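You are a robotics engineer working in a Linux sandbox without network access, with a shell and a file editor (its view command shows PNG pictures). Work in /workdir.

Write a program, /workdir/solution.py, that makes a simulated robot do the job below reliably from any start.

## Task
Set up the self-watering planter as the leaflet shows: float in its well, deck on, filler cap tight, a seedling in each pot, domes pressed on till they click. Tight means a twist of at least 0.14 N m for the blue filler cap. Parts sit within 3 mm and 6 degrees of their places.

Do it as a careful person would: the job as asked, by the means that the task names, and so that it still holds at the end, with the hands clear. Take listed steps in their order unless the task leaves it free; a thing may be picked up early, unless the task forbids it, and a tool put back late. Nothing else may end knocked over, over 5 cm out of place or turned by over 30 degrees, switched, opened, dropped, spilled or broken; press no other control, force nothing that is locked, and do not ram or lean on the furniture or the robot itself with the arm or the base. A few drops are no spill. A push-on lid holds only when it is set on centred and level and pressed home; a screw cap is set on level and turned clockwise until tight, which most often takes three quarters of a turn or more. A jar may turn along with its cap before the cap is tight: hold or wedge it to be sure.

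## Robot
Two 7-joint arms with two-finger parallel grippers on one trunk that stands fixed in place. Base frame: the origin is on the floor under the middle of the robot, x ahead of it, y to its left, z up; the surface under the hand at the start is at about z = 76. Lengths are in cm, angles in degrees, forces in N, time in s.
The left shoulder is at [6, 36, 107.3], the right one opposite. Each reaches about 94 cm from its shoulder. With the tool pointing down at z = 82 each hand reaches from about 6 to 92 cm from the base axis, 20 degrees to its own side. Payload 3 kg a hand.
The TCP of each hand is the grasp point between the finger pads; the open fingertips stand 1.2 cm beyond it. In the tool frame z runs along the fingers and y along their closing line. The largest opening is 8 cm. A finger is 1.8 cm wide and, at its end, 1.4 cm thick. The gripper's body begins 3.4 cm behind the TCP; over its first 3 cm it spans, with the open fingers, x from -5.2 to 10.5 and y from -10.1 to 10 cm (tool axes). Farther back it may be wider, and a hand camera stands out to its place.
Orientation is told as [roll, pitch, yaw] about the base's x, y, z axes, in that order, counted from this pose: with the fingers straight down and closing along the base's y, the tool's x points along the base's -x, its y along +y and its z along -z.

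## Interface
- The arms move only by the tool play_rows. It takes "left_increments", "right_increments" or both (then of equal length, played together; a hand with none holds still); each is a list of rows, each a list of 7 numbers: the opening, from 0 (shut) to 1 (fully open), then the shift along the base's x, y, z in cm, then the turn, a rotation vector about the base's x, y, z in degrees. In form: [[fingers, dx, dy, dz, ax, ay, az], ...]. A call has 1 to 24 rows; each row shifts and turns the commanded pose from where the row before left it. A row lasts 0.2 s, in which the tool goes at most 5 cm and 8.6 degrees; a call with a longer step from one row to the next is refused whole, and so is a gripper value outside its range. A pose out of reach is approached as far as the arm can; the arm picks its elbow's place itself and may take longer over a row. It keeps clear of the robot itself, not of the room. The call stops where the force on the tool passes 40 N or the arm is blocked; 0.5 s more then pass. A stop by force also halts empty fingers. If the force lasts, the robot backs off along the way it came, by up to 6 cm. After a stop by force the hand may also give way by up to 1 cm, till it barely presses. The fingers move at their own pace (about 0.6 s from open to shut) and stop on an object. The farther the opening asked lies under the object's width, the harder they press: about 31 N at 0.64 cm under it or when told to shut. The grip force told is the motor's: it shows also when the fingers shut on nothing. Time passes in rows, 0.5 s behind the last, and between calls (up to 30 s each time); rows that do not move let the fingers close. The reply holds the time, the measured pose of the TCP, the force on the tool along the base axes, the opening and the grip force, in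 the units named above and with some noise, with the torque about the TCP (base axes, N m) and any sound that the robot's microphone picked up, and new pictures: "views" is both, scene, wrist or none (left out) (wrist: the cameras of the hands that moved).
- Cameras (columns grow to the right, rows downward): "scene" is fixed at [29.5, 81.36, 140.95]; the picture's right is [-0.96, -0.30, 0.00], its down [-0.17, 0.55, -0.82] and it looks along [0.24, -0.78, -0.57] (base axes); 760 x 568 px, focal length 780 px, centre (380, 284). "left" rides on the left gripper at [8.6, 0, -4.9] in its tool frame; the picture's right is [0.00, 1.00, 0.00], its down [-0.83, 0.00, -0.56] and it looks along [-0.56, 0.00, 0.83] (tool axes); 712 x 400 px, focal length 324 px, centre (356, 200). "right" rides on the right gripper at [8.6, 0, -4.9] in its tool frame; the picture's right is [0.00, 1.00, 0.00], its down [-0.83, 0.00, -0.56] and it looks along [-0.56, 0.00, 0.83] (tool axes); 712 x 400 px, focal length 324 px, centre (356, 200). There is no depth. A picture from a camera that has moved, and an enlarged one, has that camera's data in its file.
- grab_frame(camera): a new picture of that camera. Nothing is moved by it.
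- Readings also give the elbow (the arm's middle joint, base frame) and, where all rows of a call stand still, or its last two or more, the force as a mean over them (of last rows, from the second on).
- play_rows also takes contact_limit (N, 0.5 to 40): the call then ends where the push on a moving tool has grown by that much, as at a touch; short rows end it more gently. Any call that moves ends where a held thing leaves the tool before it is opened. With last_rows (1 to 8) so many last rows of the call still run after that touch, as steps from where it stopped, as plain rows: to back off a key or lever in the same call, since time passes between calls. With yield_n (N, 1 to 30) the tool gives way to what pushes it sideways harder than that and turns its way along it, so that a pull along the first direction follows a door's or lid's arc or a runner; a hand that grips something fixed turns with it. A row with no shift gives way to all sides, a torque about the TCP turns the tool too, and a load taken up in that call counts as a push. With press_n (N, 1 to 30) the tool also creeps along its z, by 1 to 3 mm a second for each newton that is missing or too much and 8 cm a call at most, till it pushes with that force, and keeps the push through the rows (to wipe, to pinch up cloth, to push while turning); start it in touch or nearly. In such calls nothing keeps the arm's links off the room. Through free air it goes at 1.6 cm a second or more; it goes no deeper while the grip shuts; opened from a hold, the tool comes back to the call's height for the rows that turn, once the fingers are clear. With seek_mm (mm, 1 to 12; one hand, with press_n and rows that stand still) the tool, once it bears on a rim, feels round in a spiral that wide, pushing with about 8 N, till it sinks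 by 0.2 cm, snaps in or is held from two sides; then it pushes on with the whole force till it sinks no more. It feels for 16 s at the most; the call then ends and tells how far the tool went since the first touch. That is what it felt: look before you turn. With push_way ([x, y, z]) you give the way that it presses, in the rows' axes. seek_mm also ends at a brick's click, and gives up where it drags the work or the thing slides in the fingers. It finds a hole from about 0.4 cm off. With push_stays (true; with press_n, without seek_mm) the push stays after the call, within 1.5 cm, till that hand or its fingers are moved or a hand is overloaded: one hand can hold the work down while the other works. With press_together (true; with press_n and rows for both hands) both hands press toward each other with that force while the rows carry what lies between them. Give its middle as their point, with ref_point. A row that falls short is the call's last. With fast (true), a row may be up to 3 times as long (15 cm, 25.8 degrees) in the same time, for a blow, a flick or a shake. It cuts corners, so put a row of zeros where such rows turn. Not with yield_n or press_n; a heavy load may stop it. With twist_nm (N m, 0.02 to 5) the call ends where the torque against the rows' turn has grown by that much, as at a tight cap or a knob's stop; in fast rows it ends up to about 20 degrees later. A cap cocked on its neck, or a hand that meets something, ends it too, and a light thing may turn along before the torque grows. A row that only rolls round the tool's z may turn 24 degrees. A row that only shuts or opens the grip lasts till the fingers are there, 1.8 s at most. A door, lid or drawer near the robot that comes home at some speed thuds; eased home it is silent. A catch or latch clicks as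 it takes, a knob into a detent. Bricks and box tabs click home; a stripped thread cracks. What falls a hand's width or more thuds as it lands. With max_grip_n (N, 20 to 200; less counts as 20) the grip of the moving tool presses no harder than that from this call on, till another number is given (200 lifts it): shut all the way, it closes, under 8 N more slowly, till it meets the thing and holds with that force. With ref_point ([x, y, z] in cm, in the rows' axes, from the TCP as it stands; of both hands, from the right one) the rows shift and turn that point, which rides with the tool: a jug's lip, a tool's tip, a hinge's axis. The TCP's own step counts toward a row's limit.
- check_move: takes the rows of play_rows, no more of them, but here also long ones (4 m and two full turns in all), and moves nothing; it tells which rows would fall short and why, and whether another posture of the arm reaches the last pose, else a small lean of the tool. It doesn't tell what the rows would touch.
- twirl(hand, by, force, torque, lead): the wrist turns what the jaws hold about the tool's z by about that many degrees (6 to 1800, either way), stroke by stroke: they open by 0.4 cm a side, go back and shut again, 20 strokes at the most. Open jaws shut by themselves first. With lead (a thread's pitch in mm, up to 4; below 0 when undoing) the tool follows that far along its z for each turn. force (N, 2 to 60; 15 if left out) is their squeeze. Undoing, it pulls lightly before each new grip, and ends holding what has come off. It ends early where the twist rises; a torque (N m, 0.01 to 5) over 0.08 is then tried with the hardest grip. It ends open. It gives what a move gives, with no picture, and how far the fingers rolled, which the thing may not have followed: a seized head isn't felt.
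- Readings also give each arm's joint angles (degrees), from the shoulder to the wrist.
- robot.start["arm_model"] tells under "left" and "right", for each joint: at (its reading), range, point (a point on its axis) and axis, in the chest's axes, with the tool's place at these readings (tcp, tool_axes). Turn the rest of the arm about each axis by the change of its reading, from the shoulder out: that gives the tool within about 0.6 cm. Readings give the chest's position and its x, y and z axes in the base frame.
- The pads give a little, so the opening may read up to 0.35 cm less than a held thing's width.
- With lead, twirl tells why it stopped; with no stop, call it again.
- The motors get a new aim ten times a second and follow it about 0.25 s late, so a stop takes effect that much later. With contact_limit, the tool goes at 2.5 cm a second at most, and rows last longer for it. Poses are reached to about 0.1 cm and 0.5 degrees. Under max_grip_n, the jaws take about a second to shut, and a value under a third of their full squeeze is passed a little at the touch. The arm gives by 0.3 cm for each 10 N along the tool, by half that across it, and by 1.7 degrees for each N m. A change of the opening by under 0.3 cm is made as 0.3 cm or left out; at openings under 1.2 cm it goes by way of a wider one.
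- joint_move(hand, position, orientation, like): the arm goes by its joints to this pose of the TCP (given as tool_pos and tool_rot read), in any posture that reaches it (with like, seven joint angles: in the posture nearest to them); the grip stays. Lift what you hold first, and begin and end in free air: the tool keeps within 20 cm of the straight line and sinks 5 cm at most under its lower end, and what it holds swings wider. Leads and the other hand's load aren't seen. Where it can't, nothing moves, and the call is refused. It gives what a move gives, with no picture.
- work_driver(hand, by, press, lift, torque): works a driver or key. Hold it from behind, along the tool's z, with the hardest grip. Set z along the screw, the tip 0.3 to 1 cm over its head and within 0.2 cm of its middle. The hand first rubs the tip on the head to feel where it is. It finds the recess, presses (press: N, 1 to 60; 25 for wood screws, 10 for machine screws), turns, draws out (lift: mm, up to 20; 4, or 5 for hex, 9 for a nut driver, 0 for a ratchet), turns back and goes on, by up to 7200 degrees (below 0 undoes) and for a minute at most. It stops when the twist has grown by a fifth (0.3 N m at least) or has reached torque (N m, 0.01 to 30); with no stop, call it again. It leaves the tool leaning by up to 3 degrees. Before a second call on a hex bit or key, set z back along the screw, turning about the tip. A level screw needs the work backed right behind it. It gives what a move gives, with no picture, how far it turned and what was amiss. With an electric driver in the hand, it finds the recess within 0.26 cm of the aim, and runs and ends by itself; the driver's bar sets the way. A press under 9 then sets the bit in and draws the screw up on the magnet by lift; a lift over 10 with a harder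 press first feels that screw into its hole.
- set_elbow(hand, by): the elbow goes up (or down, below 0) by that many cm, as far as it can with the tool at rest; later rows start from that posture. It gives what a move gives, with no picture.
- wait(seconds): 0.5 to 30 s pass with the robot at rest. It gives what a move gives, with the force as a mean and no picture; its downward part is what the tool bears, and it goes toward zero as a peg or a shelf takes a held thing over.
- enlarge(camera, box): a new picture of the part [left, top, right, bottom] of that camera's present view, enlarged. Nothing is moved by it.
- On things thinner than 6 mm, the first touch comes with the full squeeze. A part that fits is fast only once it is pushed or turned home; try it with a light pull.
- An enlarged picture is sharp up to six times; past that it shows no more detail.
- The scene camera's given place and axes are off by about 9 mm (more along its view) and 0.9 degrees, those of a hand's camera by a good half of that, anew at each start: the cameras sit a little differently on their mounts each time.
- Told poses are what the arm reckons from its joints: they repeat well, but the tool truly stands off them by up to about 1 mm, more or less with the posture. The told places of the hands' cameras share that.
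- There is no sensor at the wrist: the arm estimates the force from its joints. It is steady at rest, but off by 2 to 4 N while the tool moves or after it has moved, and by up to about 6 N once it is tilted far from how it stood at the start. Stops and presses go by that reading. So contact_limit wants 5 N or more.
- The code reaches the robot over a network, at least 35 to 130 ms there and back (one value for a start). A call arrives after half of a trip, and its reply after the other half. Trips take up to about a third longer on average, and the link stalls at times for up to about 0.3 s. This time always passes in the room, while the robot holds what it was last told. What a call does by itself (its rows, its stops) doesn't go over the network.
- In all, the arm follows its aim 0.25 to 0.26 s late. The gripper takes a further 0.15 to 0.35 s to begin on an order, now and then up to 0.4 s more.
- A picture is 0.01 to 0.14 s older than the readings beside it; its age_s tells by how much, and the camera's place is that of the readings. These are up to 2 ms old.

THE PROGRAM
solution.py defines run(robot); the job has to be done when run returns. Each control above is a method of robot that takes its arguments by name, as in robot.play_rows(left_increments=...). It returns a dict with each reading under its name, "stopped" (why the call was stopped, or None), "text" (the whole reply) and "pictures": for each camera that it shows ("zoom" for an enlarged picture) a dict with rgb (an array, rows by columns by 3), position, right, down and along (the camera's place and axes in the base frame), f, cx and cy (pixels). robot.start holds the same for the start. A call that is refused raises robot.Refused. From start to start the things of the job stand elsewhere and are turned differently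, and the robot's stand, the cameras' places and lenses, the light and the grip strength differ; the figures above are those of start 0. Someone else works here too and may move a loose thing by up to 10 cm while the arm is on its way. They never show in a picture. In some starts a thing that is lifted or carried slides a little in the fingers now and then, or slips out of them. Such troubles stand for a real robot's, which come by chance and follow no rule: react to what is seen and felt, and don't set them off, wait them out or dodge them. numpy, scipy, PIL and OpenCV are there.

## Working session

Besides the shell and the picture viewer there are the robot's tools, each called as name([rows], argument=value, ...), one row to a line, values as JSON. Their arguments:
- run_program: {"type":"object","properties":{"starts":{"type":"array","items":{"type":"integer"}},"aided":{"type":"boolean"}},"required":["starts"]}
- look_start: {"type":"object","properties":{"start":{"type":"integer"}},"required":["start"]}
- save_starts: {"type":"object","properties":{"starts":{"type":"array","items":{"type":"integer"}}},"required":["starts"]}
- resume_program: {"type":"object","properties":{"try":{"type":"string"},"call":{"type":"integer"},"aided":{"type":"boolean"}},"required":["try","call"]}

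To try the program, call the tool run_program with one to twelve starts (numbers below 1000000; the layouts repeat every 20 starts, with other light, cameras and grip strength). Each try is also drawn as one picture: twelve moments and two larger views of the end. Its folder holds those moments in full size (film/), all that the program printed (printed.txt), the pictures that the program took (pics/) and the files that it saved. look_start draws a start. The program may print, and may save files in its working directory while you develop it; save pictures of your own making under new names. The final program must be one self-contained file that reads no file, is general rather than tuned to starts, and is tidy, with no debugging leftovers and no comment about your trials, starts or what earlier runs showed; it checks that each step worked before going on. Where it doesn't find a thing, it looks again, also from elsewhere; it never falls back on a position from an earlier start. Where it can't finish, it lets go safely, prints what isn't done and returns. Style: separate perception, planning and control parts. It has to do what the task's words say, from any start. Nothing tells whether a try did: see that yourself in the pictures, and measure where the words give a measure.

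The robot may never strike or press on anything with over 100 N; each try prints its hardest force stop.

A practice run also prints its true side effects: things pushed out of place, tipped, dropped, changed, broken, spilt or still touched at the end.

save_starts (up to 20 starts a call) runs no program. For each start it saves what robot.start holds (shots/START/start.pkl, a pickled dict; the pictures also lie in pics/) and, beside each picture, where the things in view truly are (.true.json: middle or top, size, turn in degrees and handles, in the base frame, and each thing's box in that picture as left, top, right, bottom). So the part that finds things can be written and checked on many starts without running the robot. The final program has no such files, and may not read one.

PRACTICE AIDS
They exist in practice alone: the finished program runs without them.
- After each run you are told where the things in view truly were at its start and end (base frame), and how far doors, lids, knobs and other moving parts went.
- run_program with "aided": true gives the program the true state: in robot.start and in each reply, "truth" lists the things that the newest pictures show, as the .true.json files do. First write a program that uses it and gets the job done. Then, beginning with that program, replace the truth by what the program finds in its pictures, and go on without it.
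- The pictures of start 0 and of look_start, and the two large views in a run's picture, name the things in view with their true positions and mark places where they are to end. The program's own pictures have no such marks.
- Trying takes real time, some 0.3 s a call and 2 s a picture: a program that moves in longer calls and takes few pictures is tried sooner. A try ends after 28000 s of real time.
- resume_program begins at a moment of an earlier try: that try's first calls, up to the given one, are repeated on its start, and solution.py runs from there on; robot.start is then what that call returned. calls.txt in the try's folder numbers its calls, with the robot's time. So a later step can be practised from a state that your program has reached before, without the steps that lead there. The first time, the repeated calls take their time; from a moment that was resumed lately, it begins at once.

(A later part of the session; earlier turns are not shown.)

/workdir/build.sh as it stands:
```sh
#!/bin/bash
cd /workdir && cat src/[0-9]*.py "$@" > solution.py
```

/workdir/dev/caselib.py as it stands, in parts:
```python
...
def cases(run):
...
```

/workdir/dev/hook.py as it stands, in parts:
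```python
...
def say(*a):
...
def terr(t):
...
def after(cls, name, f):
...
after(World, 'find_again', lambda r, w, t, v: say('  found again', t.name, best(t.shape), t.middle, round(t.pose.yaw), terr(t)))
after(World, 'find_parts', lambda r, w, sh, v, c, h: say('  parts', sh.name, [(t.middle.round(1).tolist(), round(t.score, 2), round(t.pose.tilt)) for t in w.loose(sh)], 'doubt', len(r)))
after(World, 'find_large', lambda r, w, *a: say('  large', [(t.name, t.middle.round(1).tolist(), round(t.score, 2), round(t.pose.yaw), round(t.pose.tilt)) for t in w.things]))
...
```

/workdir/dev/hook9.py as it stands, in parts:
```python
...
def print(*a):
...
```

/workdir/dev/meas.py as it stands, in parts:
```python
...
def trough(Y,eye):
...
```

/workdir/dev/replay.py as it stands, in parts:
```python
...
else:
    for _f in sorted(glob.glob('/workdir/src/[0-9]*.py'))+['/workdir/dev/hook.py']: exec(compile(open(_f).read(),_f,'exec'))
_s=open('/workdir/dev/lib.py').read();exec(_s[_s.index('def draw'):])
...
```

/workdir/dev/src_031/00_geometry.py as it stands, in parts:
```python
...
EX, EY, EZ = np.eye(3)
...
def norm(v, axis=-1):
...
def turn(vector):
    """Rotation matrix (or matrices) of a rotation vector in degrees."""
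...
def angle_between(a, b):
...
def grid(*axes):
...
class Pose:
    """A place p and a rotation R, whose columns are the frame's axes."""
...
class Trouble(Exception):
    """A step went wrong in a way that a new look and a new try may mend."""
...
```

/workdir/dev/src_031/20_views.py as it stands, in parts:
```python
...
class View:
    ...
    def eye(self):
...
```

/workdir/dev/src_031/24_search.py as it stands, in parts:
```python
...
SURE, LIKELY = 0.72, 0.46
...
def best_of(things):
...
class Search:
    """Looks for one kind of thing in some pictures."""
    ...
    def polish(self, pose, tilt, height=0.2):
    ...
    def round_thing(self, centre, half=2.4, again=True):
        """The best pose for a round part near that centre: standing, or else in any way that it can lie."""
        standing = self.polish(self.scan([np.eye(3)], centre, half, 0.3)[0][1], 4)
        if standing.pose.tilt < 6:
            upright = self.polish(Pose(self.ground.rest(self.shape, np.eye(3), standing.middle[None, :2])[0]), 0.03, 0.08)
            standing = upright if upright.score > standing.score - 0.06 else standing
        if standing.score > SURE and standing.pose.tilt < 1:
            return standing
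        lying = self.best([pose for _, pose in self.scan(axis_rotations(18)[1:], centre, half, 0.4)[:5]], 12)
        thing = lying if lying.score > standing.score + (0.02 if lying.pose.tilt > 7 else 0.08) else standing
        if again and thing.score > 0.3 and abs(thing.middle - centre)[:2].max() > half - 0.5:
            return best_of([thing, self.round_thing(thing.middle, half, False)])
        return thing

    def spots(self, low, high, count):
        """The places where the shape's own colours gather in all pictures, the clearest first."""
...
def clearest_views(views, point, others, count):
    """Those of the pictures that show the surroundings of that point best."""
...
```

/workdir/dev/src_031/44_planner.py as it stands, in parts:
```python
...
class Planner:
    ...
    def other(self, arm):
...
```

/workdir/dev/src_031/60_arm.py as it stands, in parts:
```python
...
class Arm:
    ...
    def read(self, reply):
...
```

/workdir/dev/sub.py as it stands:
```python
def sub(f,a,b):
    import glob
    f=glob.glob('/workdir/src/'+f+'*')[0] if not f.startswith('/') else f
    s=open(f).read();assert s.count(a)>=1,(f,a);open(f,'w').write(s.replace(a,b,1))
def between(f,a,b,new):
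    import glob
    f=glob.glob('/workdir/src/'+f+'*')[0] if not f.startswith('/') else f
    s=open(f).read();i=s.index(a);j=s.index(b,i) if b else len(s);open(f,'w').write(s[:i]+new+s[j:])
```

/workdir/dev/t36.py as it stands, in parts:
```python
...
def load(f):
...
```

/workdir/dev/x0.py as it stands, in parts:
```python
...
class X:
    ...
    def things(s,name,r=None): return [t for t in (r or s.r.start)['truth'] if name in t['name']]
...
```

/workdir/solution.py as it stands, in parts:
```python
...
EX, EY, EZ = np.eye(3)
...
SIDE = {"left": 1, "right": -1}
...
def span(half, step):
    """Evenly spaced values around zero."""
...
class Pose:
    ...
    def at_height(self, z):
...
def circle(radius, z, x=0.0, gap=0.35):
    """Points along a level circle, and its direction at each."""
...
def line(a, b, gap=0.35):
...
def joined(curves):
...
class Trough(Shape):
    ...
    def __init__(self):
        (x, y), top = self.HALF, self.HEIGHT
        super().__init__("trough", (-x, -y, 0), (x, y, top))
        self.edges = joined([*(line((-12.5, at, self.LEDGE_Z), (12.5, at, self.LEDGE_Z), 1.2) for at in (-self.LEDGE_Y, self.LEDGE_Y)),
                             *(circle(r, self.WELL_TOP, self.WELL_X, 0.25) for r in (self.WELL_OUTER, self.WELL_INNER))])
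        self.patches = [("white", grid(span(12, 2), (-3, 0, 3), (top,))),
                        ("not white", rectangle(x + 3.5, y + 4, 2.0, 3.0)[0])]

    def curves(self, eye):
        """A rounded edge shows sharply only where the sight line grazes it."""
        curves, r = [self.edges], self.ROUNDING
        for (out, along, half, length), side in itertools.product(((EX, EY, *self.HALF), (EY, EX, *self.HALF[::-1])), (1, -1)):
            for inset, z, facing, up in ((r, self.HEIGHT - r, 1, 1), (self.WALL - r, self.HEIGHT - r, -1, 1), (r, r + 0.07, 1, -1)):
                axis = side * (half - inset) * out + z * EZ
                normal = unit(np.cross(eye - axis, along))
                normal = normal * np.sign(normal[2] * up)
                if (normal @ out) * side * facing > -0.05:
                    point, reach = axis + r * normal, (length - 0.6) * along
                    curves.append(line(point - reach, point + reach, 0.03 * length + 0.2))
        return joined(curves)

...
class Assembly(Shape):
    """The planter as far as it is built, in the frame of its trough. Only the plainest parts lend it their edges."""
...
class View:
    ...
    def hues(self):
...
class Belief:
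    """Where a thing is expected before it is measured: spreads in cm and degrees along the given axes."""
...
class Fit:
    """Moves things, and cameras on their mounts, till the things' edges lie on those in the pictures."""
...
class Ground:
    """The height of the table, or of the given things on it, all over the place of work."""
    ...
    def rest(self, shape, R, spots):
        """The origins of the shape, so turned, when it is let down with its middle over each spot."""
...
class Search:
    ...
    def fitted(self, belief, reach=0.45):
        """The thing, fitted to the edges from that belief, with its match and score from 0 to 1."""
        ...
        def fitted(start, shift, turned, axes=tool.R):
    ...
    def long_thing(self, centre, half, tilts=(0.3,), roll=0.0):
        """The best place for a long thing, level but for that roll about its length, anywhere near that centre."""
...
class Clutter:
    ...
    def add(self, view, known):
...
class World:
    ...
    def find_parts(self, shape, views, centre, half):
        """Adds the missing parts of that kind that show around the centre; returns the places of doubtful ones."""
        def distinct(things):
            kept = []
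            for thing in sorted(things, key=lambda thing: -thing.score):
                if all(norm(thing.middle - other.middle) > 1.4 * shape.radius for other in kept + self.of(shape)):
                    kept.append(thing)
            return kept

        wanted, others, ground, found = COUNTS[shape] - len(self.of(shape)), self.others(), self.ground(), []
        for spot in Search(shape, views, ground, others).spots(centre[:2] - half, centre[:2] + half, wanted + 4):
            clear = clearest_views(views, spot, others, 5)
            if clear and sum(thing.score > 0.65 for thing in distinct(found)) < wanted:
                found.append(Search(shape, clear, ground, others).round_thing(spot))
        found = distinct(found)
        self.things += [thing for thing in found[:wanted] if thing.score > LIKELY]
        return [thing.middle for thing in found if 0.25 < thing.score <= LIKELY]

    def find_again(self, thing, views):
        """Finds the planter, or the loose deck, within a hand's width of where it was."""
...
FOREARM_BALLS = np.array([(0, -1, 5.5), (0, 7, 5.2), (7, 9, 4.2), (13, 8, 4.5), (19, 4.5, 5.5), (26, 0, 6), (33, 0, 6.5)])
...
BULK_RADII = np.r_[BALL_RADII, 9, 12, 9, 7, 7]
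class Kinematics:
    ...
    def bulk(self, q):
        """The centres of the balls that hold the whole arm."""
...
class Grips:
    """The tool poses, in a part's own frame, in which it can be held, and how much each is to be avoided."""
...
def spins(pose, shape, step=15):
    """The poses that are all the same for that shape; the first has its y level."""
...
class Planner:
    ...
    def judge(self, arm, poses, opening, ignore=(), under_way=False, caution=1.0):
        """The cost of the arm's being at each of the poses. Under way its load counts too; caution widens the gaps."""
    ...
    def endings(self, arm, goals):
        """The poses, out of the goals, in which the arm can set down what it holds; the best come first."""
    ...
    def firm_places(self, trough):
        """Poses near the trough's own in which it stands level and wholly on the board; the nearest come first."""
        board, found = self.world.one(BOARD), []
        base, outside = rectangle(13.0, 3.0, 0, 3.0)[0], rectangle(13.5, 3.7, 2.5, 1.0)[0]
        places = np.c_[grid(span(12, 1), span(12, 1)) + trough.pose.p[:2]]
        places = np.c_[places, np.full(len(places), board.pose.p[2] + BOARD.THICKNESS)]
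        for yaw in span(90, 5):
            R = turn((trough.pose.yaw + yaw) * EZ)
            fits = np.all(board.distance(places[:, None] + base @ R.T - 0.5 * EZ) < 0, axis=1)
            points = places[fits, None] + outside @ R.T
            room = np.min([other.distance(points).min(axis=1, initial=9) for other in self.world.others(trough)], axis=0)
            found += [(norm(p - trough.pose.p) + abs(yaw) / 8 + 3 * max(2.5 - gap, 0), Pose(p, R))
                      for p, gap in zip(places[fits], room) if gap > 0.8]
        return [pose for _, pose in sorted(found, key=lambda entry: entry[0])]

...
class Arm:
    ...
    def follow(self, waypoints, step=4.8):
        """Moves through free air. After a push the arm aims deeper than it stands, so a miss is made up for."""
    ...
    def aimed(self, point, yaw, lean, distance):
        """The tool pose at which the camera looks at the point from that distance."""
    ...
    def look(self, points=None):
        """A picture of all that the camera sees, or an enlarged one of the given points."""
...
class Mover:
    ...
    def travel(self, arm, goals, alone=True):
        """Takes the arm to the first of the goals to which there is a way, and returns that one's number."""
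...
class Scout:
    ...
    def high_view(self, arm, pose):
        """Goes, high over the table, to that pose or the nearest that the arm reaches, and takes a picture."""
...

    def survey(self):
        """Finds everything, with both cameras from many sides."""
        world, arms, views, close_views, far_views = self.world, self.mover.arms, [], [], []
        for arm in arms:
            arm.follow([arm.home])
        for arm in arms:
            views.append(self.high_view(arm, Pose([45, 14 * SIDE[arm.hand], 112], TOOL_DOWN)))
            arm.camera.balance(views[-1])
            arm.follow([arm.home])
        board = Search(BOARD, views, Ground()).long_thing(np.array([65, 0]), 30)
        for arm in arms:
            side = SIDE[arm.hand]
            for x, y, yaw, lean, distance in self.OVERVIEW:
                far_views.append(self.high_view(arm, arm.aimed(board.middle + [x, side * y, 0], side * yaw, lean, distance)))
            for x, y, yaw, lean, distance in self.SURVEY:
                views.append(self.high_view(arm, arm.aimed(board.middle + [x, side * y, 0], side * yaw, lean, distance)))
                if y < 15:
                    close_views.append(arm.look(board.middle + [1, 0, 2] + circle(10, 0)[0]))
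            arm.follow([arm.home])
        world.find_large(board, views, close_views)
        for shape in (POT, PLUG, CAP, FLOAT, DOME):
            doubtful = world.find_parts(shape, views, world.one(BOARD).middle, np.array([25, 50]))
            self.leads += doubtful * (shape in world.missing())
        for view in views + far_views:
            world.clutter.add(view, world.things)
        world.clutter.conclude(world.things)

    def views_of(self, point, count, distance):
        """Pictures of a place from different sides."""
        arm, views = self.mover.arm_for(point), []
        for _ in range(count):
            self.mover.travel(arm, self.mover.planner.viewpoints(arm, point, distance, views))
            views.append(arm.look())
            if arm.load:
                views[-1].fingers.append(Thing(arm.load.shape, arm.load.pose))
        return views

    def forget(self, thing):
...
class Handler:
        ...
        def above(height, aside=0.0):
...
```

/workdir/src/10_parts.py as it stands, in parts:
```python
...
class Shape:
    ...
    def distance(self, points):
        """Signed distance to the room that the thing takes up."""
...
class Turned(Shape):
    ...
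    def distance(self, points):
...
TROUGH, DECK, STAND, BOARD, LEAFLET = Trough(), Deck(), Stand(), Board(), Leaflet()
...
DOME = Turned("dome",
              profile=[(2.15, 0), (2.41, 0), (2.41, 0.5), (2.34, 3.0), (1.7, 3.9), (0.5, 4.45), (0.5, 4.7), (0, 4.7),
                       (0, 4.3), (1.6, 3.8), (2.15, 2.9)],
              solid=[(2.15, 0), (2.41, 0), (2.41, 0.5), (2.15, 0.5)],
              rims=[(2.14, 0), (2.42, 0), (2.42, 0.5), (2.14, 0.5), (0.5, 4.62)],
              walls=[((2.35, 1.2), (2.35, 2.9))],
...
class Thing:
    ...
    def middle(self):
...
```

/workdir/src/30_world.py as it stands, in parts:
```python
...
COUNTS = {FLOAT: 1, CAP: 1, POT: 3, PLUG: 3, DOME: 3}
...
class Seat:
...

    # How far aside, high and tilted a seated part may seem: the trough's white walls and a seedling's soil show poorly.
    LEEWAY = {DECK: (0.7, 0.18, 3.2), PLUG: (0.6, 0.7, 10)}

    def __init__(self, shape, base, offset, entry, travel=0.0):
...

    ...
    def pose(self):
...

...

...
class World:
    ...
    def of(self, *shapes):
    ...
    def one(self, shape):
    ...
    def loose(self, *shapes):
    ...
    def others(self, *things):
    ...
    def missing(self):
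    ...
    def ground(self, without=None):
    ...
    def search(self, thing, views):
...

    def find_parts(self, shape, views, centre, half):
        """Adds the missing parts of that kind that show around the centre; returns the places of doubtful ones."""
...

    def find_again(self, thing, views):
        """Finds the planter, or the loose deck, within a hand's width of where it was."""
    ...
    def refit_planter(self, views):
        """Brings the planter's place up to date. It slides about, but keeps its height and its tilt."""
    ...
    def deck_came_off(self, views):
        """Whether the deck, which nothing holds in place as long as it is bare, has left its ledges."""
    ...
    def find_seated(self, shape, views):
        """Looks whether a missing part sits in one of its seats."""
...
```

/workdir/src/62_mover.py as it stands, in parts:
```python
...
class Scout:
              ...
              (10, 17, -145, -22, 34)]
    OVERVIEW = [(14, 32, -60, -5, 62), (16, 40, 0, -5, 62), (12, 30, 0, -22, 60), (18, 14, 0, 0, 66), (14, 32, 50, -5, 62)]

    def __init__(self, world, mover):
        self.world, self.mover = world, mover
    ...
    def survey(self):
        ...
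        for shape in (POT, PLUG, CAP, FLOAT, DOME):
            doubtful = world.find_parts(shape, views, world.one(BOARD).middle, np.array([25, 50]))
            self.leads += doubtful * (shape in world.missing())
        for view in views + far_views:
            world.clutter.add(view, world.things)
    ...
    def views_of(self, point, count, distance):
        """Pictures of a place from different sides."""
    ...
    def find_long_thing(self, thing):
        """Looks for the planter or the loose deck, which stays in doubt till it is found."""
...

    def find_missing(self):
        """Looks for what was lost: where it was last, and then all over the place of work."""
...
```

```bash
cd /workdir && cat > dev/t64.py <<'EOF'
exec(open('/workdir/dev/caselib.py').read())
C=[c for c in cases('034_start76') if c[0]=='find' and c[2] is DOME]
V=sum([c[4] for c in C],[]);w=C[0][3];g=w.ground()
for kind,n,shape,_,views,c,h,truth in C:
    for spot in Search(DOME,views,g,w.others()).spots(c[:2]-h,c[:2]+h,5):
        cl=clearest_views(views,spot,w.others(),5)
        if not cl: continue
        t=Search(DOME,cl,g,w.others()).round_thing(spot)
        if t.score<.4: continue
        more=[v for v in clearest_views(V,t.middle,w.others(),15) if v not in views]
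        vs=list(cl)
        for _ in range(3):
            if more:
                v=max(more,key=lambda v:min(angle_between(v.eye.p-t.middle,u.eye.p-t.middle) for u in vs));more.remove(v);vs.append(v)
        u=Search(DOME,vs,g,w.others()).round_thing(t.middle)
        print(n,t.middle,len(cl),f'{t.score:.2f} m{t.match:.2f} ->',len(vs),f'{u.score:.2f} m{u.match:.2f}',u.middle)
EOF
python dev/t64.py
```

```text
695 [63.06  3.08 85.99] 3 0.52 m0.49 -> 6 0.45 m0.47 [63.18  3.07 85.88]
695 [63.06  3.08 85.99] 3 0.52 m0.49 -> 6 0.45 m0.47 [63.18  3.07 85.88]
695 [62.86 -3.75 86.08] 3 0.56 m0.54 -> 6 0.43 m0.41 [62.96 -3.02 85.9 ]
695 [67.33  3.34 89.35] 2 0.57 m0.64 -> 5 0.33 m0.31 [66.49  4.6  90.04]
695 [63.44  5.92 87.84] 2 0.45 m0.40 -> 5 0.34 m0.32 [63.5   5.12 88.11]
710 [67.99 14.07 89.91] 3 0.42 m0.39 -> 6 0.33 m0.30 [66.78 15.18 88.94]
710 [68.12 12.96 90.38] 3 0.44 m0.40 -> 6 0.31 m0.26 [67.43 13.69 89.61]
722 [62.54  6.64 87.07] 3 0.46 m0.39 -> 6 0.33 m0.31 [63.49  5.13 88.09]
722 [63.06  2.04 85.41] 3 0.48 m0.42 -> 6 0.35 m0.36 [62.85 -0.4  86.08]
722 [63.06  2.04 85.41] 3 0.48 m0.42 -> 6 0.35 m0.36 [62.85 -0.4  86.08]
722 [64.01  9.42 87.81] 2 0.46 m0.40 -> 5 0.36 m0.32 [66.77 10.14 89.07]
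737 [64.14  8.27 87.97] 3 0.42 m0.37 -> 6 0.41 m0.39 [63.42  9.49 85.83]
737 [63.16 10.37 86.49] 2 0.73 m0.69 -> 5 0.28 m0.23 [65.58 10.06 89.7 ]
750 [82.65 12.78 79.92] 3 0.47 m0.50 -> 6 0.44 m0.45 [82.7  12.78 79.95]
750 [65.23  7.75 89.73] 3 0.42 m0.37 -> 6 0.40 m0.36 [64.58  7.47 88.92]
```

```bash
cd /workdir && python - <<'EOF'
exec(open('/workdir/dev/sub.py').read())
between('30','    def find_parts(','    def find_again(','''    def is_new(self, thing, known=()):
        """Whether the round thing is another than all the known ones of its kind."""
        return all(norm(thing.middle - other.middle) > 1.4 * thing.shape.radius for other in (*known, *self.of(thing.shape)))

    def sightings(self, shape, views, centre, half):
        """What may be missing parts of that kind around the centre; the likeliest come first."""
        wanted, others, ground, found = COUNTS[shape] - len(self.of(shape)), self.others(), self.ground(), []
        for spot in Search(shape, views, ground, others).spots(centre[:2] - half, centre[:2] + half, wanted + 4):
            clear = clearest_views(views, spot, others, 5)
            if clear and sum(thing.score > 0.65 for thing in found) < wanted:
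                ranked = sorted([*found, Search(shape, clear, ground, others).round_thing(spot)], key=lambda thing: -thing.score)
                found = [thing for i, thing in enumerate(ranked) if thing.score > 0.25 and self.is_new(thing, ranked[:i])]
        return found

    def accept(self, thing):
        """Takes a sighting for a missing part, if it is good enough."""
        if thing.shape in self.missing() and thing.score > LIKELY and self.is_new(thing):
            self.things.append(thing)

''')
sub('30','PLUG: (0.6, 0.7, 10)','PLUG: (0.9, 0.7, 10)')
sub('24','''        thing = lying if lying.score''','''        lying = best_of([lying, self.polish(lying.pose @ Pose(self.shape.height * EZ, turn(180 * EX)), 12)])
        thing = lying if lying.score''')
sub('62','''            doubtful = world.find_parts(shape, views, world.one(BOARD).middle, np.array([25, 50]))
            self.leads += doubtful * (shape in world.missing())
''','''            for thing in world.sightings(shape, views, world.one(BOARD).middle, np.array([25, 50])):
                world.accept(thing)
                if shape in world.missing() and thing not in world.things:
                    self.leads.append(thing.middle)
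''')
between('62','    def find_missing(',None,'''    def look_around(self, place):
        """Looks whether the missing parts sit in their seats, and returns what else may be one of them."""
        world, views = self.world, self.views_of(place, 3, 32)
        if world.one(TROUGH).distance(place) < 6:
            world.refit_planter(views)
            if world.deck_came_off(views):
                self.find_long_thing(world.one(DECK))
        for shape in world.missing():
            world.find_seated(shape, views)
        return [thing for shape in world.missing() for thing in world.sightings(shape, views, place, 16)]

    def find_missing(self):
        """Looks for what was lost: where it was last, and then all over the place of work.

        A sighting is checked from more sides, at once if it is promising, and else when no place is left to search.
        """
        world, sightings = self.world, []
        if self.doubted:
            self.find_long_thing(self.doubted)
        places = self.leads + list(world.one(BOARD).middle + grid((-14, 6), (-36, -12, 12, 36), (2,)))
        places, self.leads = sorted(places, key=lambda place: norm(place - places[0])), []
        while world.missing():
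            sightings = [thing for thing in sightings if thing.shape in world.missing() and thing.score > 0.35]
            best = best_of(sightings) if sightings else None
            if best and (best.score > self.PROMISING.get(best.shape, LIKELY) or not places):
                sightings.remove(best)
                world.accept(world.search(best, self.views_of(best.middle, 4, 28)).round_thing(best.middle))
            elif places:
                sightings += self.look_around(places.pop(0))
            else:
                raise Trouble(f"a {world.missing()[0].name} is not to be found")


''')
sub('62','''(14, 32, 50, -5, 62)]
''','''(14, 32, 50, -5, 62)]
    PROMISING = {DOME: 0.58}  # any white edge looks a little like the rim of a dome
''')
sub('/workdir/dev/hook.py','''after(World, 'find_parts', lambda r, w, sh, v, c, h: say('  parts', sh.name, [(t.middle.round(1).tolist(), round(t.score, 2), round(t.pose.tilt)) for t in w.loose(sh)], 'doubt', len(r)))''',
'''after(World, 'sightings', lambda r, w, sh, v, c, h: say('  parts', sh.name, [(t.middle.round(1).tolist(), round(t.score, 2), round(t.pose.tilt)) for t in r], 'doubt'))
after(World, 'accept', lambda r, w, t: len(_LOG) > 104 and say('  accept parts', t.name, t in w.things, f's{t.score:.2f}', t.middle, terr(t)))''')
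EOF
cat > dev/t65.py <<'EOF'
exec(open('/workdir/dev/caselib.py').read())
for f in sorted(glob.glob('/workdir/dev/case_*.pkl')):
    run=f[18:-4]
    for kind,n,shape,w,views,c,h,truth in cases(run):
        if kind=='find': print(run,n,shape.name,*[f'{t.middle.round(1)} s{t.score:.2f} t{t.pose.tilt:.0f}' for t in w.sightings(shape,views,c,h)[:3]])
EOF
python dev/t65.py; grep -l find_parts dev/*.py
```

```text
026_start44 102 filler cap [ 72.3 -20.   77.6] s0.76 t39
031_start64 102 filler cap [ 72.2 -20.2  77.6] s0.78 t39
031_start64 427 seedling [59.5 20.1 78.7] s0.67 t83
031_start65 102 filler cap [78.6  2.  76.8] s0.85 t0
031_start65 197 filler cap [58.8  2.6 84.5] s0.46 t109 [64.2  4.6 84.5] s0.40 t90 [64.2  7.8 84.5] s0.35 t90
031_start65 206 filler cap [65.8  5.9 78.7] s0.43 t111 [65.7  1.9 78.9] s0.43 t112 [59.7  2.3 83.6] s0.39 t0
031_start65 215 filler cap [59.8  2.3 83.5] s0.53 t7
031_start65 231 filler cap [59.7  2.3 83.5] s0.52 t0 [55.7 -5.4 77.9] s0.34 t117 [65.   5.2 84.8] s0.27 t105
031_start65 247 filler cap [59.7  2.3 83.6] s0.55 t0 [57.7  0.4 84.5] s0.33 t72 [63.7  1.6 84.9] s0.30 t49
031_start70 102 filler cap [ 67.  -28.9  77.9] s0.79 t0
031_start70 262 pot [62.7 18.4 79.1] s0.78 t0
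031_start70 423 dome [ 65.1 -34.7  79.5] s0.79 t0
034_start76 102 filler cap [ 67.  -13.8  77.8] s0.83 t0
034_start76 343 pot [77.6 39.3 78. ] s0.75 t80
034_start76 475 seedling [55.2 23.8 77.6] s0.60 t83 [62.9 11.7 89. ] s0.26 t32
034_start76 695 dome [67.3  3.3 89.4] s0.57 t147 [62.9 -3.8 86.1] s0.56 t55 [63.1  3.1 86. ] s0.52 t54
034_start76 710 dome [68.  14.1 89.9] s0.42 t110 [68.   8.9 89.7] s0.41 t89 [63.4  2.8 85.9] s0.39 t60
034_start76 722 dome [63.5  1.9 85. ] s0.57 t46 [62.6  6.7 87. ] s0.45 t73
034_start76 737 dome [75.1 13.4 80.8] s0.52 t43 [64.3 13.5 88.9] s0.52 t36 [63.8  8.3 87.8] s0.42 t56
034_start76 750 dome [82.6 12.8 79.9] s0.47 t72 [64.7  8.3 89.6] s0.46 t37 [67.6 15.1 89.5] s0.38 t132
034_start77 102 filler cap [ 59.3 -26.4  77.9] s0.78 t0
034_start77 319 pot [51.1 36.  78. ] s0.80 t0
034_start77 476 dome [ 72.7 -14.4  78.3] s0.86 t0
034_start84 102 filler cap [ 72.2 -20.1  77.7] s0.77 t39
034_start84 300 filler cap [55.3 10.7 85.3] s0.78 t180
034_start92 102 filler cap [ 70.6 -13.5  77.8] s0.78 t0
034_start92 290 pot [78.7 31.1 79. ] s0.85 t0
dev/hook9.py
dev/solution_020.py
dev/t37.py
dev/t61.py
dev/t63.py
```

```bash
cd /workdir && awk 'length>120 {print FILENAME":"FNR": "$0}' src/*.py | sed 's#src/##'
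```

```text
10_parts.py:137:         self.edges = joined([*(line((-12.5, at, self.LEDGE_Z), (12.5, at, self.LEDGE_Z), 1.2) for at in (-self.LEDGE_Y, self.LEDGE_Y)),
10_parts.py:138:                              *(circle(r, self.WELL_TOP, self.WELL_X, 0.25) for r in (self.WELL_OUTER, self.WELL_INNER))])
10_parts.py:145:         for (out, along, half, length), side in itertools.product(((EX, EY, *self.HALF), (EY, EX, *self.HALF[::-1])), (1, -1)):
10_parts.py:146:             for inset, z, facing, up in ((r, self.HEIGHT - r, 1, 1), (self.WALL - r, self.HEIGHT - r, -1, 1), (r, r + 0.07, 1, -1)):
10_parts.py:241:                solid=[(0, 0.15), (0.85, 0.15), (0.85, 2.25), (0.19, 2.25), (0.19, 4.7), (0.39, 4.7), (0.39, 5.53), (0, 5.53)],
20_views.py:124:         peak = (here >= after) & (here > before) & (contrast > 0.02) & (here > np.clip(np.percentile(slope, 35), 1.2, 2.5)) & straight
20_views.py:134:             dx, dy = (cv2.Sobel(picture, -1, *order) / (norm(picture)[..., None] + 25) / 8 for order in ((1, 0), (0, 1)))
20_views.py:154:         row, column = ((c * near + np.float32(o / 2 ** level + 0.5)).astype(np.int32) for c, o in zip((y, x), self.centre[::-1]))
20_views.py:190:                 margins = [np.minimum(hues[measure] - low, high - hues[measure]) / (0.15 if measure == "light" else 0.04)
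22_fit.py:58:         stiffness = block_diag(*(b.weights.T @ b.weights for b in beliefs), np.eye(self.shifts.size) / self.VIEW_SPREAD ** 2)
24_search.py:35:             inside = grid(*(np.linspace(a + 0.05, b - 0.05, int((b - a) / 0.2) + 1) for a, b in zip(shape.low, shape.high)))
24_search.py:168:                 jolts = [Pose(z * EZ, turn([roll, pitch, 0])) for roll, pitch, z in grid((-10, 0, 10), (-5, 0, 5), (-0.5, 0.5))]
24_search.py:177:             upright = self.polish(Pose(self.ground.rest(self.shape, np.eye(3), standing.middle[None, :2])[0]), 0.03, 0.08)
24_search.py:223:     fit = Fit(things, views, others, [Belief(thing.pose, (0.5, 0.5, 0.15), (0.5, 0.5, 3)) for thing in things], {view.camera for view in views})
30_world.py:10:     """Where a part belongs on another (its base), how far above that the two first meet, and how far it then goes in."""
30_world.py:112:         return all(norm(thing.middle - other.middle) > 1.4 * thing.shape.radius for other in (*known, *self.of(thing.shape)))
30_world.py:120:                 ranked = sorted([*found, Search(shape, clear, ground, others).round_thing(spot)], key=lambda thing: -thing.score)
30_world.py:121:                 found = [thing for i, thing in enumerate(ranked) if thing.score > 0.25 and self.is_new(thing, ranked[:i])]
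30_world.py:134:             found = Search(Assembly(self.fitted), views, Ground(self.of(BOARD)), others).long_thing(thing.middle, 14, (0.3, 4))
30_world.py:175:             return max((search.fitted(Belief(start, shift, tilt), reach) for start in starts), key=lambda found: found.match)
40_kinematics.py:7: FOREARM_BALLS = np.array([(0, -1, 5.5), (0, 7, 5.2), (7, 9, 4.2), (13, 8, 4.5), (19, 4.5, 5.5), (26, 0, 6), (33, 0, 6.5)])
40_kinematics.py:41:         forearm = points[:, 5:6] + self.side * (FOREARM_BALLS[:, :1] * axes[:, 4:5] - FOREARM_BALLS[:, 1:2] * axes[:, 5:6])
42_hand.py:39:     return Grips(shape.height, [(shape.height / 2, 0, out, 0)], (90, -90), span(20, 10), 1.2, frame=Pose(R=turn(-90 * EY)))
42_hand.py:58:     DECK: [Grips(2.2, [(x, 0, z, abs(x) + 6 * z) for x in (0.8, -5.6) for z in (0.25, 0.65, 1.03)], (90, -90), span(40, 10), 1.6)],
44_planner.py:87:         apart = norm(arm.kinematics.bulk(q)[:, :, None] - self.other(arm).bulk_at_home) - BULK_RADII - BULK_RADII[:, None]
44_planner.py:95:         return np.interp(gaps.min(axis=1), (-6, -1.5, 0, 1.5, 3, 4.5), (30, 14, 8, 3, 0.7, 0)) + 4 * (1.5 - gaps).clip(0, 4).mean(axis=1)
44_planner.py:113:         return self.judge(arm, [pose.along(-back) for back in backs for pose in poses], opening).reshape(len(backs), -1).max(axis=0)
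44_planner.py:127:         ends = [end for goal in goals for end in spins(goal, thing.shape, 180 if goal.tilt > 8 else 15 if len(goals) == 1 else 30)]
44_planner.py:180:                 tools = [Pose(tip, tool_rotation(*angles)).along(-1.2) for angles in grid(range(0, 360, 15), span(30, 15))]
44_planner.py:189:         return np.min([self.world.clutter.distance(points), *(other.distance(points) for other in self.world.others(thing))], axis=0)
44_planner.py:239:             room = np.min([other.distance(points).min(axis=1, initial=9) for other in self.world.others(trough)], axis=0)
62_mover.py:65:     OVERVIEW = [(14, 32, -60, -5, 62), (16, 40, 0, -5, 62), (12, 30, 0, -22, 60), (18, 14, 0, 0, 66), (14, 32, 50, -5, 62)]
62_mover.py:96:                 far_views.append(self.high_view(arm, arm.aimed(board.middle + [x, side * y, 0], side * yaw, lean, distance)))
62_mover.py:98:                 views.append(self.high_view(arm, arm.aimed(board.middle + [x, side * y, 0], side * yaw, lean, distance)))
64_handler.py:90:                 circles = [above(rim - 0.28 * share, 0.15 * turn(720 * share * EZ)[0]) for share in np.linspace(0, 1, 17)]
70_job.py:64:             if arm.load and arm.load.shape is seat.shape and arm.attempts < 2 and self.planner.endings(arm, [seat.pose]):
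```

```bash
cd /workdir && rm -rf dev/src_034b && cp -r src dev/src_034b && python - <<'EOF'
exec(open('/workdir/dev/sub.py').read())
between('10','        self.edges = joined([*(line((-12.5','        self.patches = [("white", grid(span(12','''        ledges = [line((-12.5, at, self.LEDGE_Z), (12.5, at, self.LEDGE_Z), 1.2)
                  for at in (-self.LEDGE_Y, self.LEDGE_Y)]
        well = [circle(r, self.WELL_TOP, self.WELL_X, 0.25) for r in (self.WELL_OUTER, self.WELL_INNER)]
        self.edges = joined(ledges + well)
''')
between('10','        curves, r = [self.edges], self.ROUNDING','                axis = side','''        curves, r, top, (x, y) = [self.edges], self.ROUNDING, self.HEIGHT, self.HALF
        for (out, along, half, length), side in itertools.product(((EX, EY, x, y), (EY, EX, y, x)), (1, -1)):
            for inset, z, facing, up in ((r, top - r, 1, 1), (self.WALL - r, top - r, -1, 1), (r, r + 0.07, 1, -1)):
''')
sub('10','(0.39, 4.7), (0.39, 5.53), (0, 5.53)],','(0.39, 4.7), (0.39, 5.53),\n                      (0, 5.53)],')
sub('20','''        peak = (here >= after) & (here > before) & (contrast > 0.02) & (here > np.clip(np.percentile(slope, 35), 1.2, 2.5)) & straight
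''','''        grain = np.clip(np.percentile(slope, 35), 1.2, 2.5)
        peak = (here >= after) & (here > before) & (contrast > 0.02) & (here > grain) & straight
''')
sub('20','''            dx, dy = (cv2.Sobel(picture, -1, *order) / (norm(picture)[..., None] + 25) / 8 for order in ((1, 0), (0, 1)))
''','''            brightness = norm(picture)[..., None] + 25
            dx, dy = (cv2.Sobel(picture, -1, *order) / brightness / 8 for order in ((1, 0), (0, 1)))
''')
sub('20','''.astype(np.int32) for c, o in zip''','''.astype(np.int32)
                       for c, o in zip''')
sub('20','''                margins = [np.minimum(hues[measure] - low, high - hues[measure]) / (0.15 if measure == "light" else 0.04)
                           for measure, (low''','''                margins = [np.minimum(hues[hue] - low, high - hues[hue]) / (0.15 if hue == "light" else 0.04)
                           for hue, (low''')
sub('22','''for b in beliefs), np.eye(''','''for b in beliefs),
                               np.eye(''')
sub('24','''int((b - a) / 0.2) + 1) for a, b''','''int((b - a) / 0.2) + 1)
                            for a, b''')
sub('24','''turn([roll, pitch, 0])) for roll''','''turn([roll, pitch, 0]))
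                         for roll''')
sub('24','''            upright = self.polish(Pose(self.ground.rest(self.shape, np.eye(3), standing.middle[None, :2])[0]), 0.03, 0.08)
''','''            foot = self.ground.rest(self.shape, np.eye(3), standing.middle[None, :2])[0]
            upright = self.polish(Pose(foot), 0.03, 0.08)
''')
sub('24','''    fit = Fit(things, views, others, [Belief(thing.pose, (0.5, 0.5, 0.15), (0.5, 0.5, 3)) for thing in things], {view''','''    beliefs = [Belief(thing.pose, (0.5, 0.5, 0.15), (0.5, 0.5, 3)) for thing in things]
    fit = Fit(things, views, others, beliefs, {view''')
sub('30','''"""Where a part belongs on another (its base), how far above that the two first meet, and how far it then goes in."""''','''"""Where a part belongs on another (base). They meet by entry above it; turned or pressed, it sinks by travel."""''')
sub('30','''    def is_new(self, thing, known=()):''','''    def is_new(self, thing, sighted=()):''')
sub('30','''all the known ones of its kind."""
        return all(norm(thing.middle - other.middle) > 1.4 * thing.shape.radius for other in (*known, *self.of(thing.shape)))
''','''the known ones of its kind, and than those just sighted."""
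        others = (*sighted, *self.of(thing.shape))
        return all(norm(thing.middle - other.middle) > 1.4 * thing.shape.radius for other in others)
''')
between('30','                ranked = sorted([*found','    def accept','''                found.append(Search(shape, clear, ground, others).round_thing(spot))
                found.sort(key=lambda thing: -thing.score)
                found = [thing for i, thing in enumerate(found) if self.is_new(thing, found[:i])]
        return [thing for thing in found if thing.score > 0.25]

''')
sub('30','''            found = Search(Assembly(self.fitted), views, Ground(self.of(BOARD)), others).long_thing(thing.middle, 14, (0.3, 4))
''','''            search = Search(Assembly(self.fitted), views, Ground(self.of(BOARD)), others)
            found = search.long_thing(thing.middle, 14, (0.3, 4))
''')
sub('30','''            return max((search.fitted(Belief(start, shift, tilt), reach) for start in starts), key=lambda found: found.match)
''','''            fits = [search.fitted(Belief(start, shift, tilt), reach) for start in starts]
            return max(fits, key=lambda fit: fit.match)
''')
sub('40','(19, 4.5, 5.5), (26, 0, 6), (33','(19, 4.5, 5.5),\n                          (26, 0, 6), (33')
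sub('40','''        forearm = points[:, 5:6] + self.side * (FOREARM_BALLS[:, :1] * axes[:, 4:5] - FOREARM_BALLS[:, 1:2] * axes[:, 5:6])
''','''        back, inward = FOREARM_BALLS[:, :1], FOREARM_BALLS[:, 1:2]
        forearm = points[:, 5:6] + self.side * (back * axes[:, 4:5] - inward * axes[:, 5:6])
''')
sub('42','''    return Grips(shape.height, [(shape.height / 2, 0, out, 0)], (90, -90), span(20, 10), 1.2, frame=Pose(R=turn(-90 * EY)))
''','''    lying = Pose(R=turn(-90 * EY))
    return Grips(shape.height, [(shape.height / 2, 0, out, 0)], (90, -90), span(20, 10), 1.2, frame=lying)
''')
sub('42','''(0.25, 0.65, 1.03)], (90''','''(0.25, 0.65, 1.03)],
                 (90''')
sub('44','''        apart = norm(arm.kinematics.bulk(q)[:, :, None] - self.other(arm).bulk_at_home) - BULK_RADII - BULK_RADII[:, None]
        cost += np.interp(apart.min(axis=(1, 2)),''','''        apart = norm(arm.kinematics.bulk(q)[:, :, None] - self.other(arm).bulk_at_home)
        cost += np.interp((apart - BULK_RADII - BULK_RADII[:, None]).min(axis=(1, 2)),''')
sub('44','''        return np.interp(gaps.min(axis=1), (-6, -1.5, 0, 1.5, 3, 4.5), (30, 14, 8, 3, 0.7, 0)) + 4''','''        nearest = np.interp(gaps.min(axis=1), (-6, -1.5, 0, 1.5, 3, 4.5), (30, 14, 8, 3, 0.7, 0))
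        return nearest + 4''')
sub('44','''        return self.judge(arm, [pose.along(-back) for back in backs for pose in poses], opening).reshape''','''        costs = self.judge(arm, [pose.along(-back) for back in backs for pose in poses], opening)
        return costs.reshape''')
sub('44','''        ends = [end for goal in goals for end in spins(goal, thing.shape, 180 if goal.tilt > 8 else 15 if len(goals) == 1 else 30)]
''','''        step = 15 if len(goals) == 1 else 30
        ends = [end for goal in goals for end in spins(goal, thing.shape, 180 if goal.tilt > 8 else step)]
''')
sub('44','''.along(-1.2) for angles in grid''','''.along(-1.2)
                         for angles in grid''')
sub('44','''        return np.min([self.world.clutter.distance(points), *(other.distance(points) for other in self.world.others(thing))], axis=0)''',
'''        return np.min([other.distance(points) for other in (self.world.clutter, *self.world.others(thing))], axis=0)''')
sub('44','''        board, found = self.world.one(BOARD), []''','''        board, others, found = self.world.one(BOARD), self.world.others(trough), []''')
sub('44','''initial=9) for other in self.world.others(trough)]''','''initial=9) for other in others]''')
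sub('44','''        places = np.c_[grid(span(12, 1), span(12, 1)) + trough.pose.p[:2]]
        places = np.c_[places, np.full(len(places), board.pose.p[2] + BOARD.THICKNESS)]
''','''        places = grid(span(12, 1), span(12, 1), (0,)) + trough.pose.at_height(board.pose.p[2] + BOARD.THICKNESS).p
''')
sub('62','''(12, 30, 0, -22, 60), (18''','''(12, 30, 0, -22, 60),
                (18''')
between('62','''        for arm in arms:
            side = SIDE[arm.hand]''','''            arm.follow([arm.home])
        world.find_large''','''        for arm in arms:
            far_views += [self.board_view(arm, board, *view) for view in self.OVERVIEW]
            for x, y, *rest in self.SURVEY:
                views.append(self.board_view(arm, board, x, y, *rest))
                if y < 15:
                    close_views.append(arm.look(board.middle + [1, 0, 2] + circle(10, 0)[0]))
''')
sub('62','''    def survey(self):''','''    def board_view(self, arm, board, x, y, yaw, lean, distance):
        side = SIDE[arm.hand]
        return self.high_view(arm, arm.aimed(board.middle + [x, side * y, 0], side * yaw, lean, distance))

    def survey(self):''')
sub('64','''                circles = [above(rim - 0.28 * share, 0.15 * turn(720 * share * EZ)[0]) for share in np.linspace(0, 1, 17)]
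''','''                shares = np.linspace(0, 1, 17)
                circles = [above(rim - 0.28 * share, 0.15 * turn(720 * share * EZ)[0]) for share in shares]
''')
sub('70','''            if arm.load and arm.load.shape is seat.shape and arm.attempts < 2 and self.planner.endings(arm, [seat.pose]):
                return arm
            if arm.load:
''','''            if arm.load:
                if arm.load.shape is seat.shape and arm.attempts < 2 and self.planner.endings(arm, [seat.pose]):
                    return arm
''')
EOF
awk 'length>120 {print FILENAME":"FNR": "$0}' src/*.py; ./build.sh; cat > dev/unused.py <<'EOF'
import ast,re,collections,builtins,symtable
s=open('/workdir/solution.py').read();t=ast.parse(s)
loads=collections.Counter();defs=set()
for n in ast.walk(t):
    if isinstance(n,(ast.FunctionDef,ast.ClassDef)): defs.add(n.name)
    if isinstance(n,ast.Name): (loads.update([n.id]) if isinstance(n.ctx,ast.Load) else defs.add(n.id))
    if isinstance(n,ast.Attribute): (loads.update([n.attr]) if isinstance(n.ctx,ast.Load) else defs.add(n.attr))
    if isinstance(n,ast.alias): defs.add(n.asname or n.name)
print('never read:',[d for d in defs if not loads[d] and not d.startswith('_')])
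for f in ast.walk(t):
    if isinstance(f,ast.FunctionDef):
        st={n.id for n in ast.walk(f) if isinstance(n,ast.Name) and isinstance(n.ctx,ast.Store)}|{a.arg for a in f.args.args}
        ld={n.id for n in ast.walk(f) if isinstance(n,ast.Name) and isinstance(n.ctx,ast.Load)}
        if st-ld-{'_','self'}: print('unused in',f.name,st-ld-{'_','self'})
top=symtable.symtable(s,'s','exec');G={x.get_name() for x in top.get_symbols() if x.is_assigned() or x.is_imported() or x.is_namespace()}
def go(tb):
    for x in tb.get_symbols():
        if x.is_global() and x.get_name() not in G and not hasattr(builtins,x.get_name()): print('undefined',tb.get_name(),x.get_name())
    for c in tb.get_children(): go(c)
go(top)
EOF
python dev/unused.py; ./build.sh dev/hook.py; python dev/replay.py 034_start93 | tail -4 | cut -c1-150
```

```text
never read: []
unused in curves {'eye'}
  924 571   over [(0.77, 0.76), (0.69, 0.74), (0.8, 0.79)]
  924 571 == clear the left hand
  924 571 == clear the right hand
  930 573 !! The planter is set up.
```

```bash
cd /workdir && ls && ls runs | tail -5 && wc -l src/*.py && ./build.sh dev/hook.py && tail -60 solution.py
```

```text
build.sh
dev
mont.py
par.sh
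pics
runs
sheet.py
shots
solution.py
src
start0
summ.py
summ.txt
v
034_start81
034_start84
034_start85
034_start92
034_start93
   154 src/00_geometry.py
   331 src/10_parts.py
   223 src/20_views.py
    84 src/22_fit.py
   240 src/24_search.py
    63 src/26_clutter.py
   218 src/30_world.py
    99 src/40_kinematics.py
    76 src/42_hand.py
   259 src/44_planner.py
    71 src/46_router.py
   136 src/60_arm.py
   172 src/62_mover.py
   165 src/64_handler.py
   177 src/70_job.py
  2468 total
            except s.Refused as e:
                _LOG.append((name, k, str(e))); say('REFUSED', name, e); raise
            _LOG.append((name, k, {**r, 'pictures': {c: {**p, 'rgb': cv2.imencode('.png', np.asarray(p['rgb']))[1]} for c, p in (r.get('pictures') or {}).items()}}))
            if r.get('truth'): _T['truth'] = r['truth']
            _T['t'] = r.get('time_s', _T['t']); _T.setdefault('wall', []).append((name, time.time() - t0, _T['t'] - s0, len(k.get('left_increments') or k.get('right_increments') or [])))
            extra = [l for l in r['text'].split('\n') if l.strip() and not l.startswith(('left_', 'right_', 'chest', 'time_s', 'stops so far')) and 'joints allow' not in l]
            if name not in ('grab_frame', 'enlarge') and extra and 'every row is in reach' not in r['text']:
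                h = k.get('hand') or ('left' if 'left_increments' in k else 'right')
                say('  ', name, {a: b for a, b in k.items() if 'incr' not in a}, ' / '.join(extra).replace("; the commanded pose now lies on the row's line, as far along as the tool got", '')[:330], r.get(h + '_tool_pos'), r.get(h + '_contact_force'))
            return r
        return call
def terr(t):
    c = [q for q in _T['truth'] if _NAMES.get(q['name']) is t.shape]
    if not c: return ''
    q = min(c, key=lambda q: norm(t.middle - q['centre']))
    return f" err{t.middle - q['centre']} tilt {t.pose.tilt:.1f}/{q['tilt']}" + ('' if t.shape.round else f" yaw{wrap(t.pose.yaw - q['yaw']):.1f}")
def after(cls, name, f):
    old = getattr(cls, name)
    def new(*a, **k):
        r = old(*a, **k); f(r, *a, **k); return r
    setattr(cls, name, new)
def before(cls, name, f):
    old = getattr(cls, name)
    def new(*a, **k):
        f(*a, **k); return old(*a, **k)
    setattr(cls, name, new)
def tool_text(arm, t):
    c = arm.kinematics.coordinates(t.p, t.R); return f'{c[:3].round(1)} y{c[6]:.0f} l{c[3:5].round()}'
_F = []
after(Search, 'fitted', lambda r, *a: _F.append(r))
def best(shape):
    c = [t for t in _F if t.shape is shape]; _F[:] = [t for t in _F if t.shape is not shape]
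    t = max(c, key=lambda t: t.score, default=None); return f's{t.score:.2f} m{t.match:.2f} n{len(c)}' if t else ''
before(World, 'refit', lambda *a: _F.clear())
before(World, 'refit_planter', lambda *a: _F.clear())
after(World, 'refit', lambda r, w, t, v: say('  refit', t.name, len(v), best(t.shape), t.middle, f't{t.pose.tilt:.0f}', terr(t)))
after(World, 'refit_planter', lambda r, w, v: say('  planter', [f'{f.match:.2f}' for f in _F], terr(w.one(TROUGH))) or _F.clear())
before(World, 'seen_in', lambda *a: _F.clear())
after(World, 'seen_in', lambda r, w, s, t, v: say('  seen_in', t.name, r, [(round(f.score, 2), round(f.match, 2), s.pose.to_local(f.pose.p).round(2).tolist(), round(angle_between(f.pose.axis, s.up).item(), 1)) for f in (max(_F[:len(_F) // 2], key=lambda f: f.match), max(_F[len(_F) // 2:], key=lambda f: f.match))]))
after(World, 'refit_base', lambda r, w, t, a: say('  base', t.name, [f'{f.match:.2f}' for f in _F], t.middle, terr(t)))
after(World, 'find_again', lambda r, w, t, v: say('  found again', t.name, best(t.shape), t.middle, round(t.pose.yaw), terr(t)))
after(World, 'sightings', lambda r, w, sh, v, c, h: say('  parts', sh.name, [(t.middle.round(1).tolist(), round(t.score, 2), round(t.pose.tilt)) for t in r], 'doubt'))
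after(World, 'accept', lambda r, w, t: len(_LOG) > 104 and say('  accept parts', t.name, t in w.things, f's{t.score:.2f}', t.middle, terr(t)))
after(World, 'find_large', lambda r, w, *a: say('  large', [(t.name, t.middle.round(1).tolist(), round(t.score, 2), round(t.pose.yaw), round(t.pose.tilt)) for t in w.things]))
after(Search, 'held', lambda r, s, pose, tool: say('  held', r.name, f'm{r.match:.2f}', 'slid', (r.middle - pose.to_world(r.shape.middle)) @ tool.R, turn_vector(r.pose.R @ pose.R.T) @ tool.R, terr(r)))
before(Handler, 'shove', lambda s, p: say('take shove', p.arm.hand, p.thing.name, f'cost {p.cost:.1f}', tool_text(p.arm, p.tool), p.shift))
before(Handler, 'take', lambda s, p: say('take', p.arm.hand, p.thing.name, f'w{p.grips.width} cost {p.cost:.1f}', tool_text(p.arm, p.thing.pose @ p.grip), '->', p.goal.p.round(1), f'tilt {p.thing.pose.tilt:.0f}>{p.goal.tilt:.0f}'))
after(Handler, 'lower', lambda r, s, arm, seat, tool: say('  lowered', f'left {r:.2f}', 'off', arm.pose.p - tool.p, 'F', arm.force, 'op', arm.opening, 'dq %.0f' % abs(arm.joints - arm.kinematics.solve(arm.pose.p[None], arm.pose.R[None])[0]).max()))
after(Job, 'look_over', lambda r, j: say('  over', [(round(f.score, 2), round(f.match, 2)) for f in _F if f.shape is DOME]))
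before(Job, 'attempt', lambda s, name, *a, **k: say('==', name))
after(Arm, 'unwind', lambda r, a: say('  unwound', a.hand, a.joints.round()))
_run = run
def run(robot):
    t0 = time.time()
    try: _run(Spy(robot))
    except Exception as e: say(traceback.format_exc()); _print(e if 'dev abort' in str(e) else traceback.format_exc()[-600:])
    finally:
        if not _T.get('echo'):
            open('trace.txt', 'w').write('\n'.join(_OUT) + '\n'); pickle.dump((dict(robot.start), _LOG), open('log.pkl', 'wb')); pickle.dump(_T.get('wall'), open('wall.pkl', 'wb'))
        _print('calls', len(_LOG), 'pictures', sum(l[0] in ('grab_frame', 'enlarge') for l in _LOG), 'sim %.0f real %.0f cpu %.0f' % (_T['t'], time.time() - t0, time.process_time()))
```

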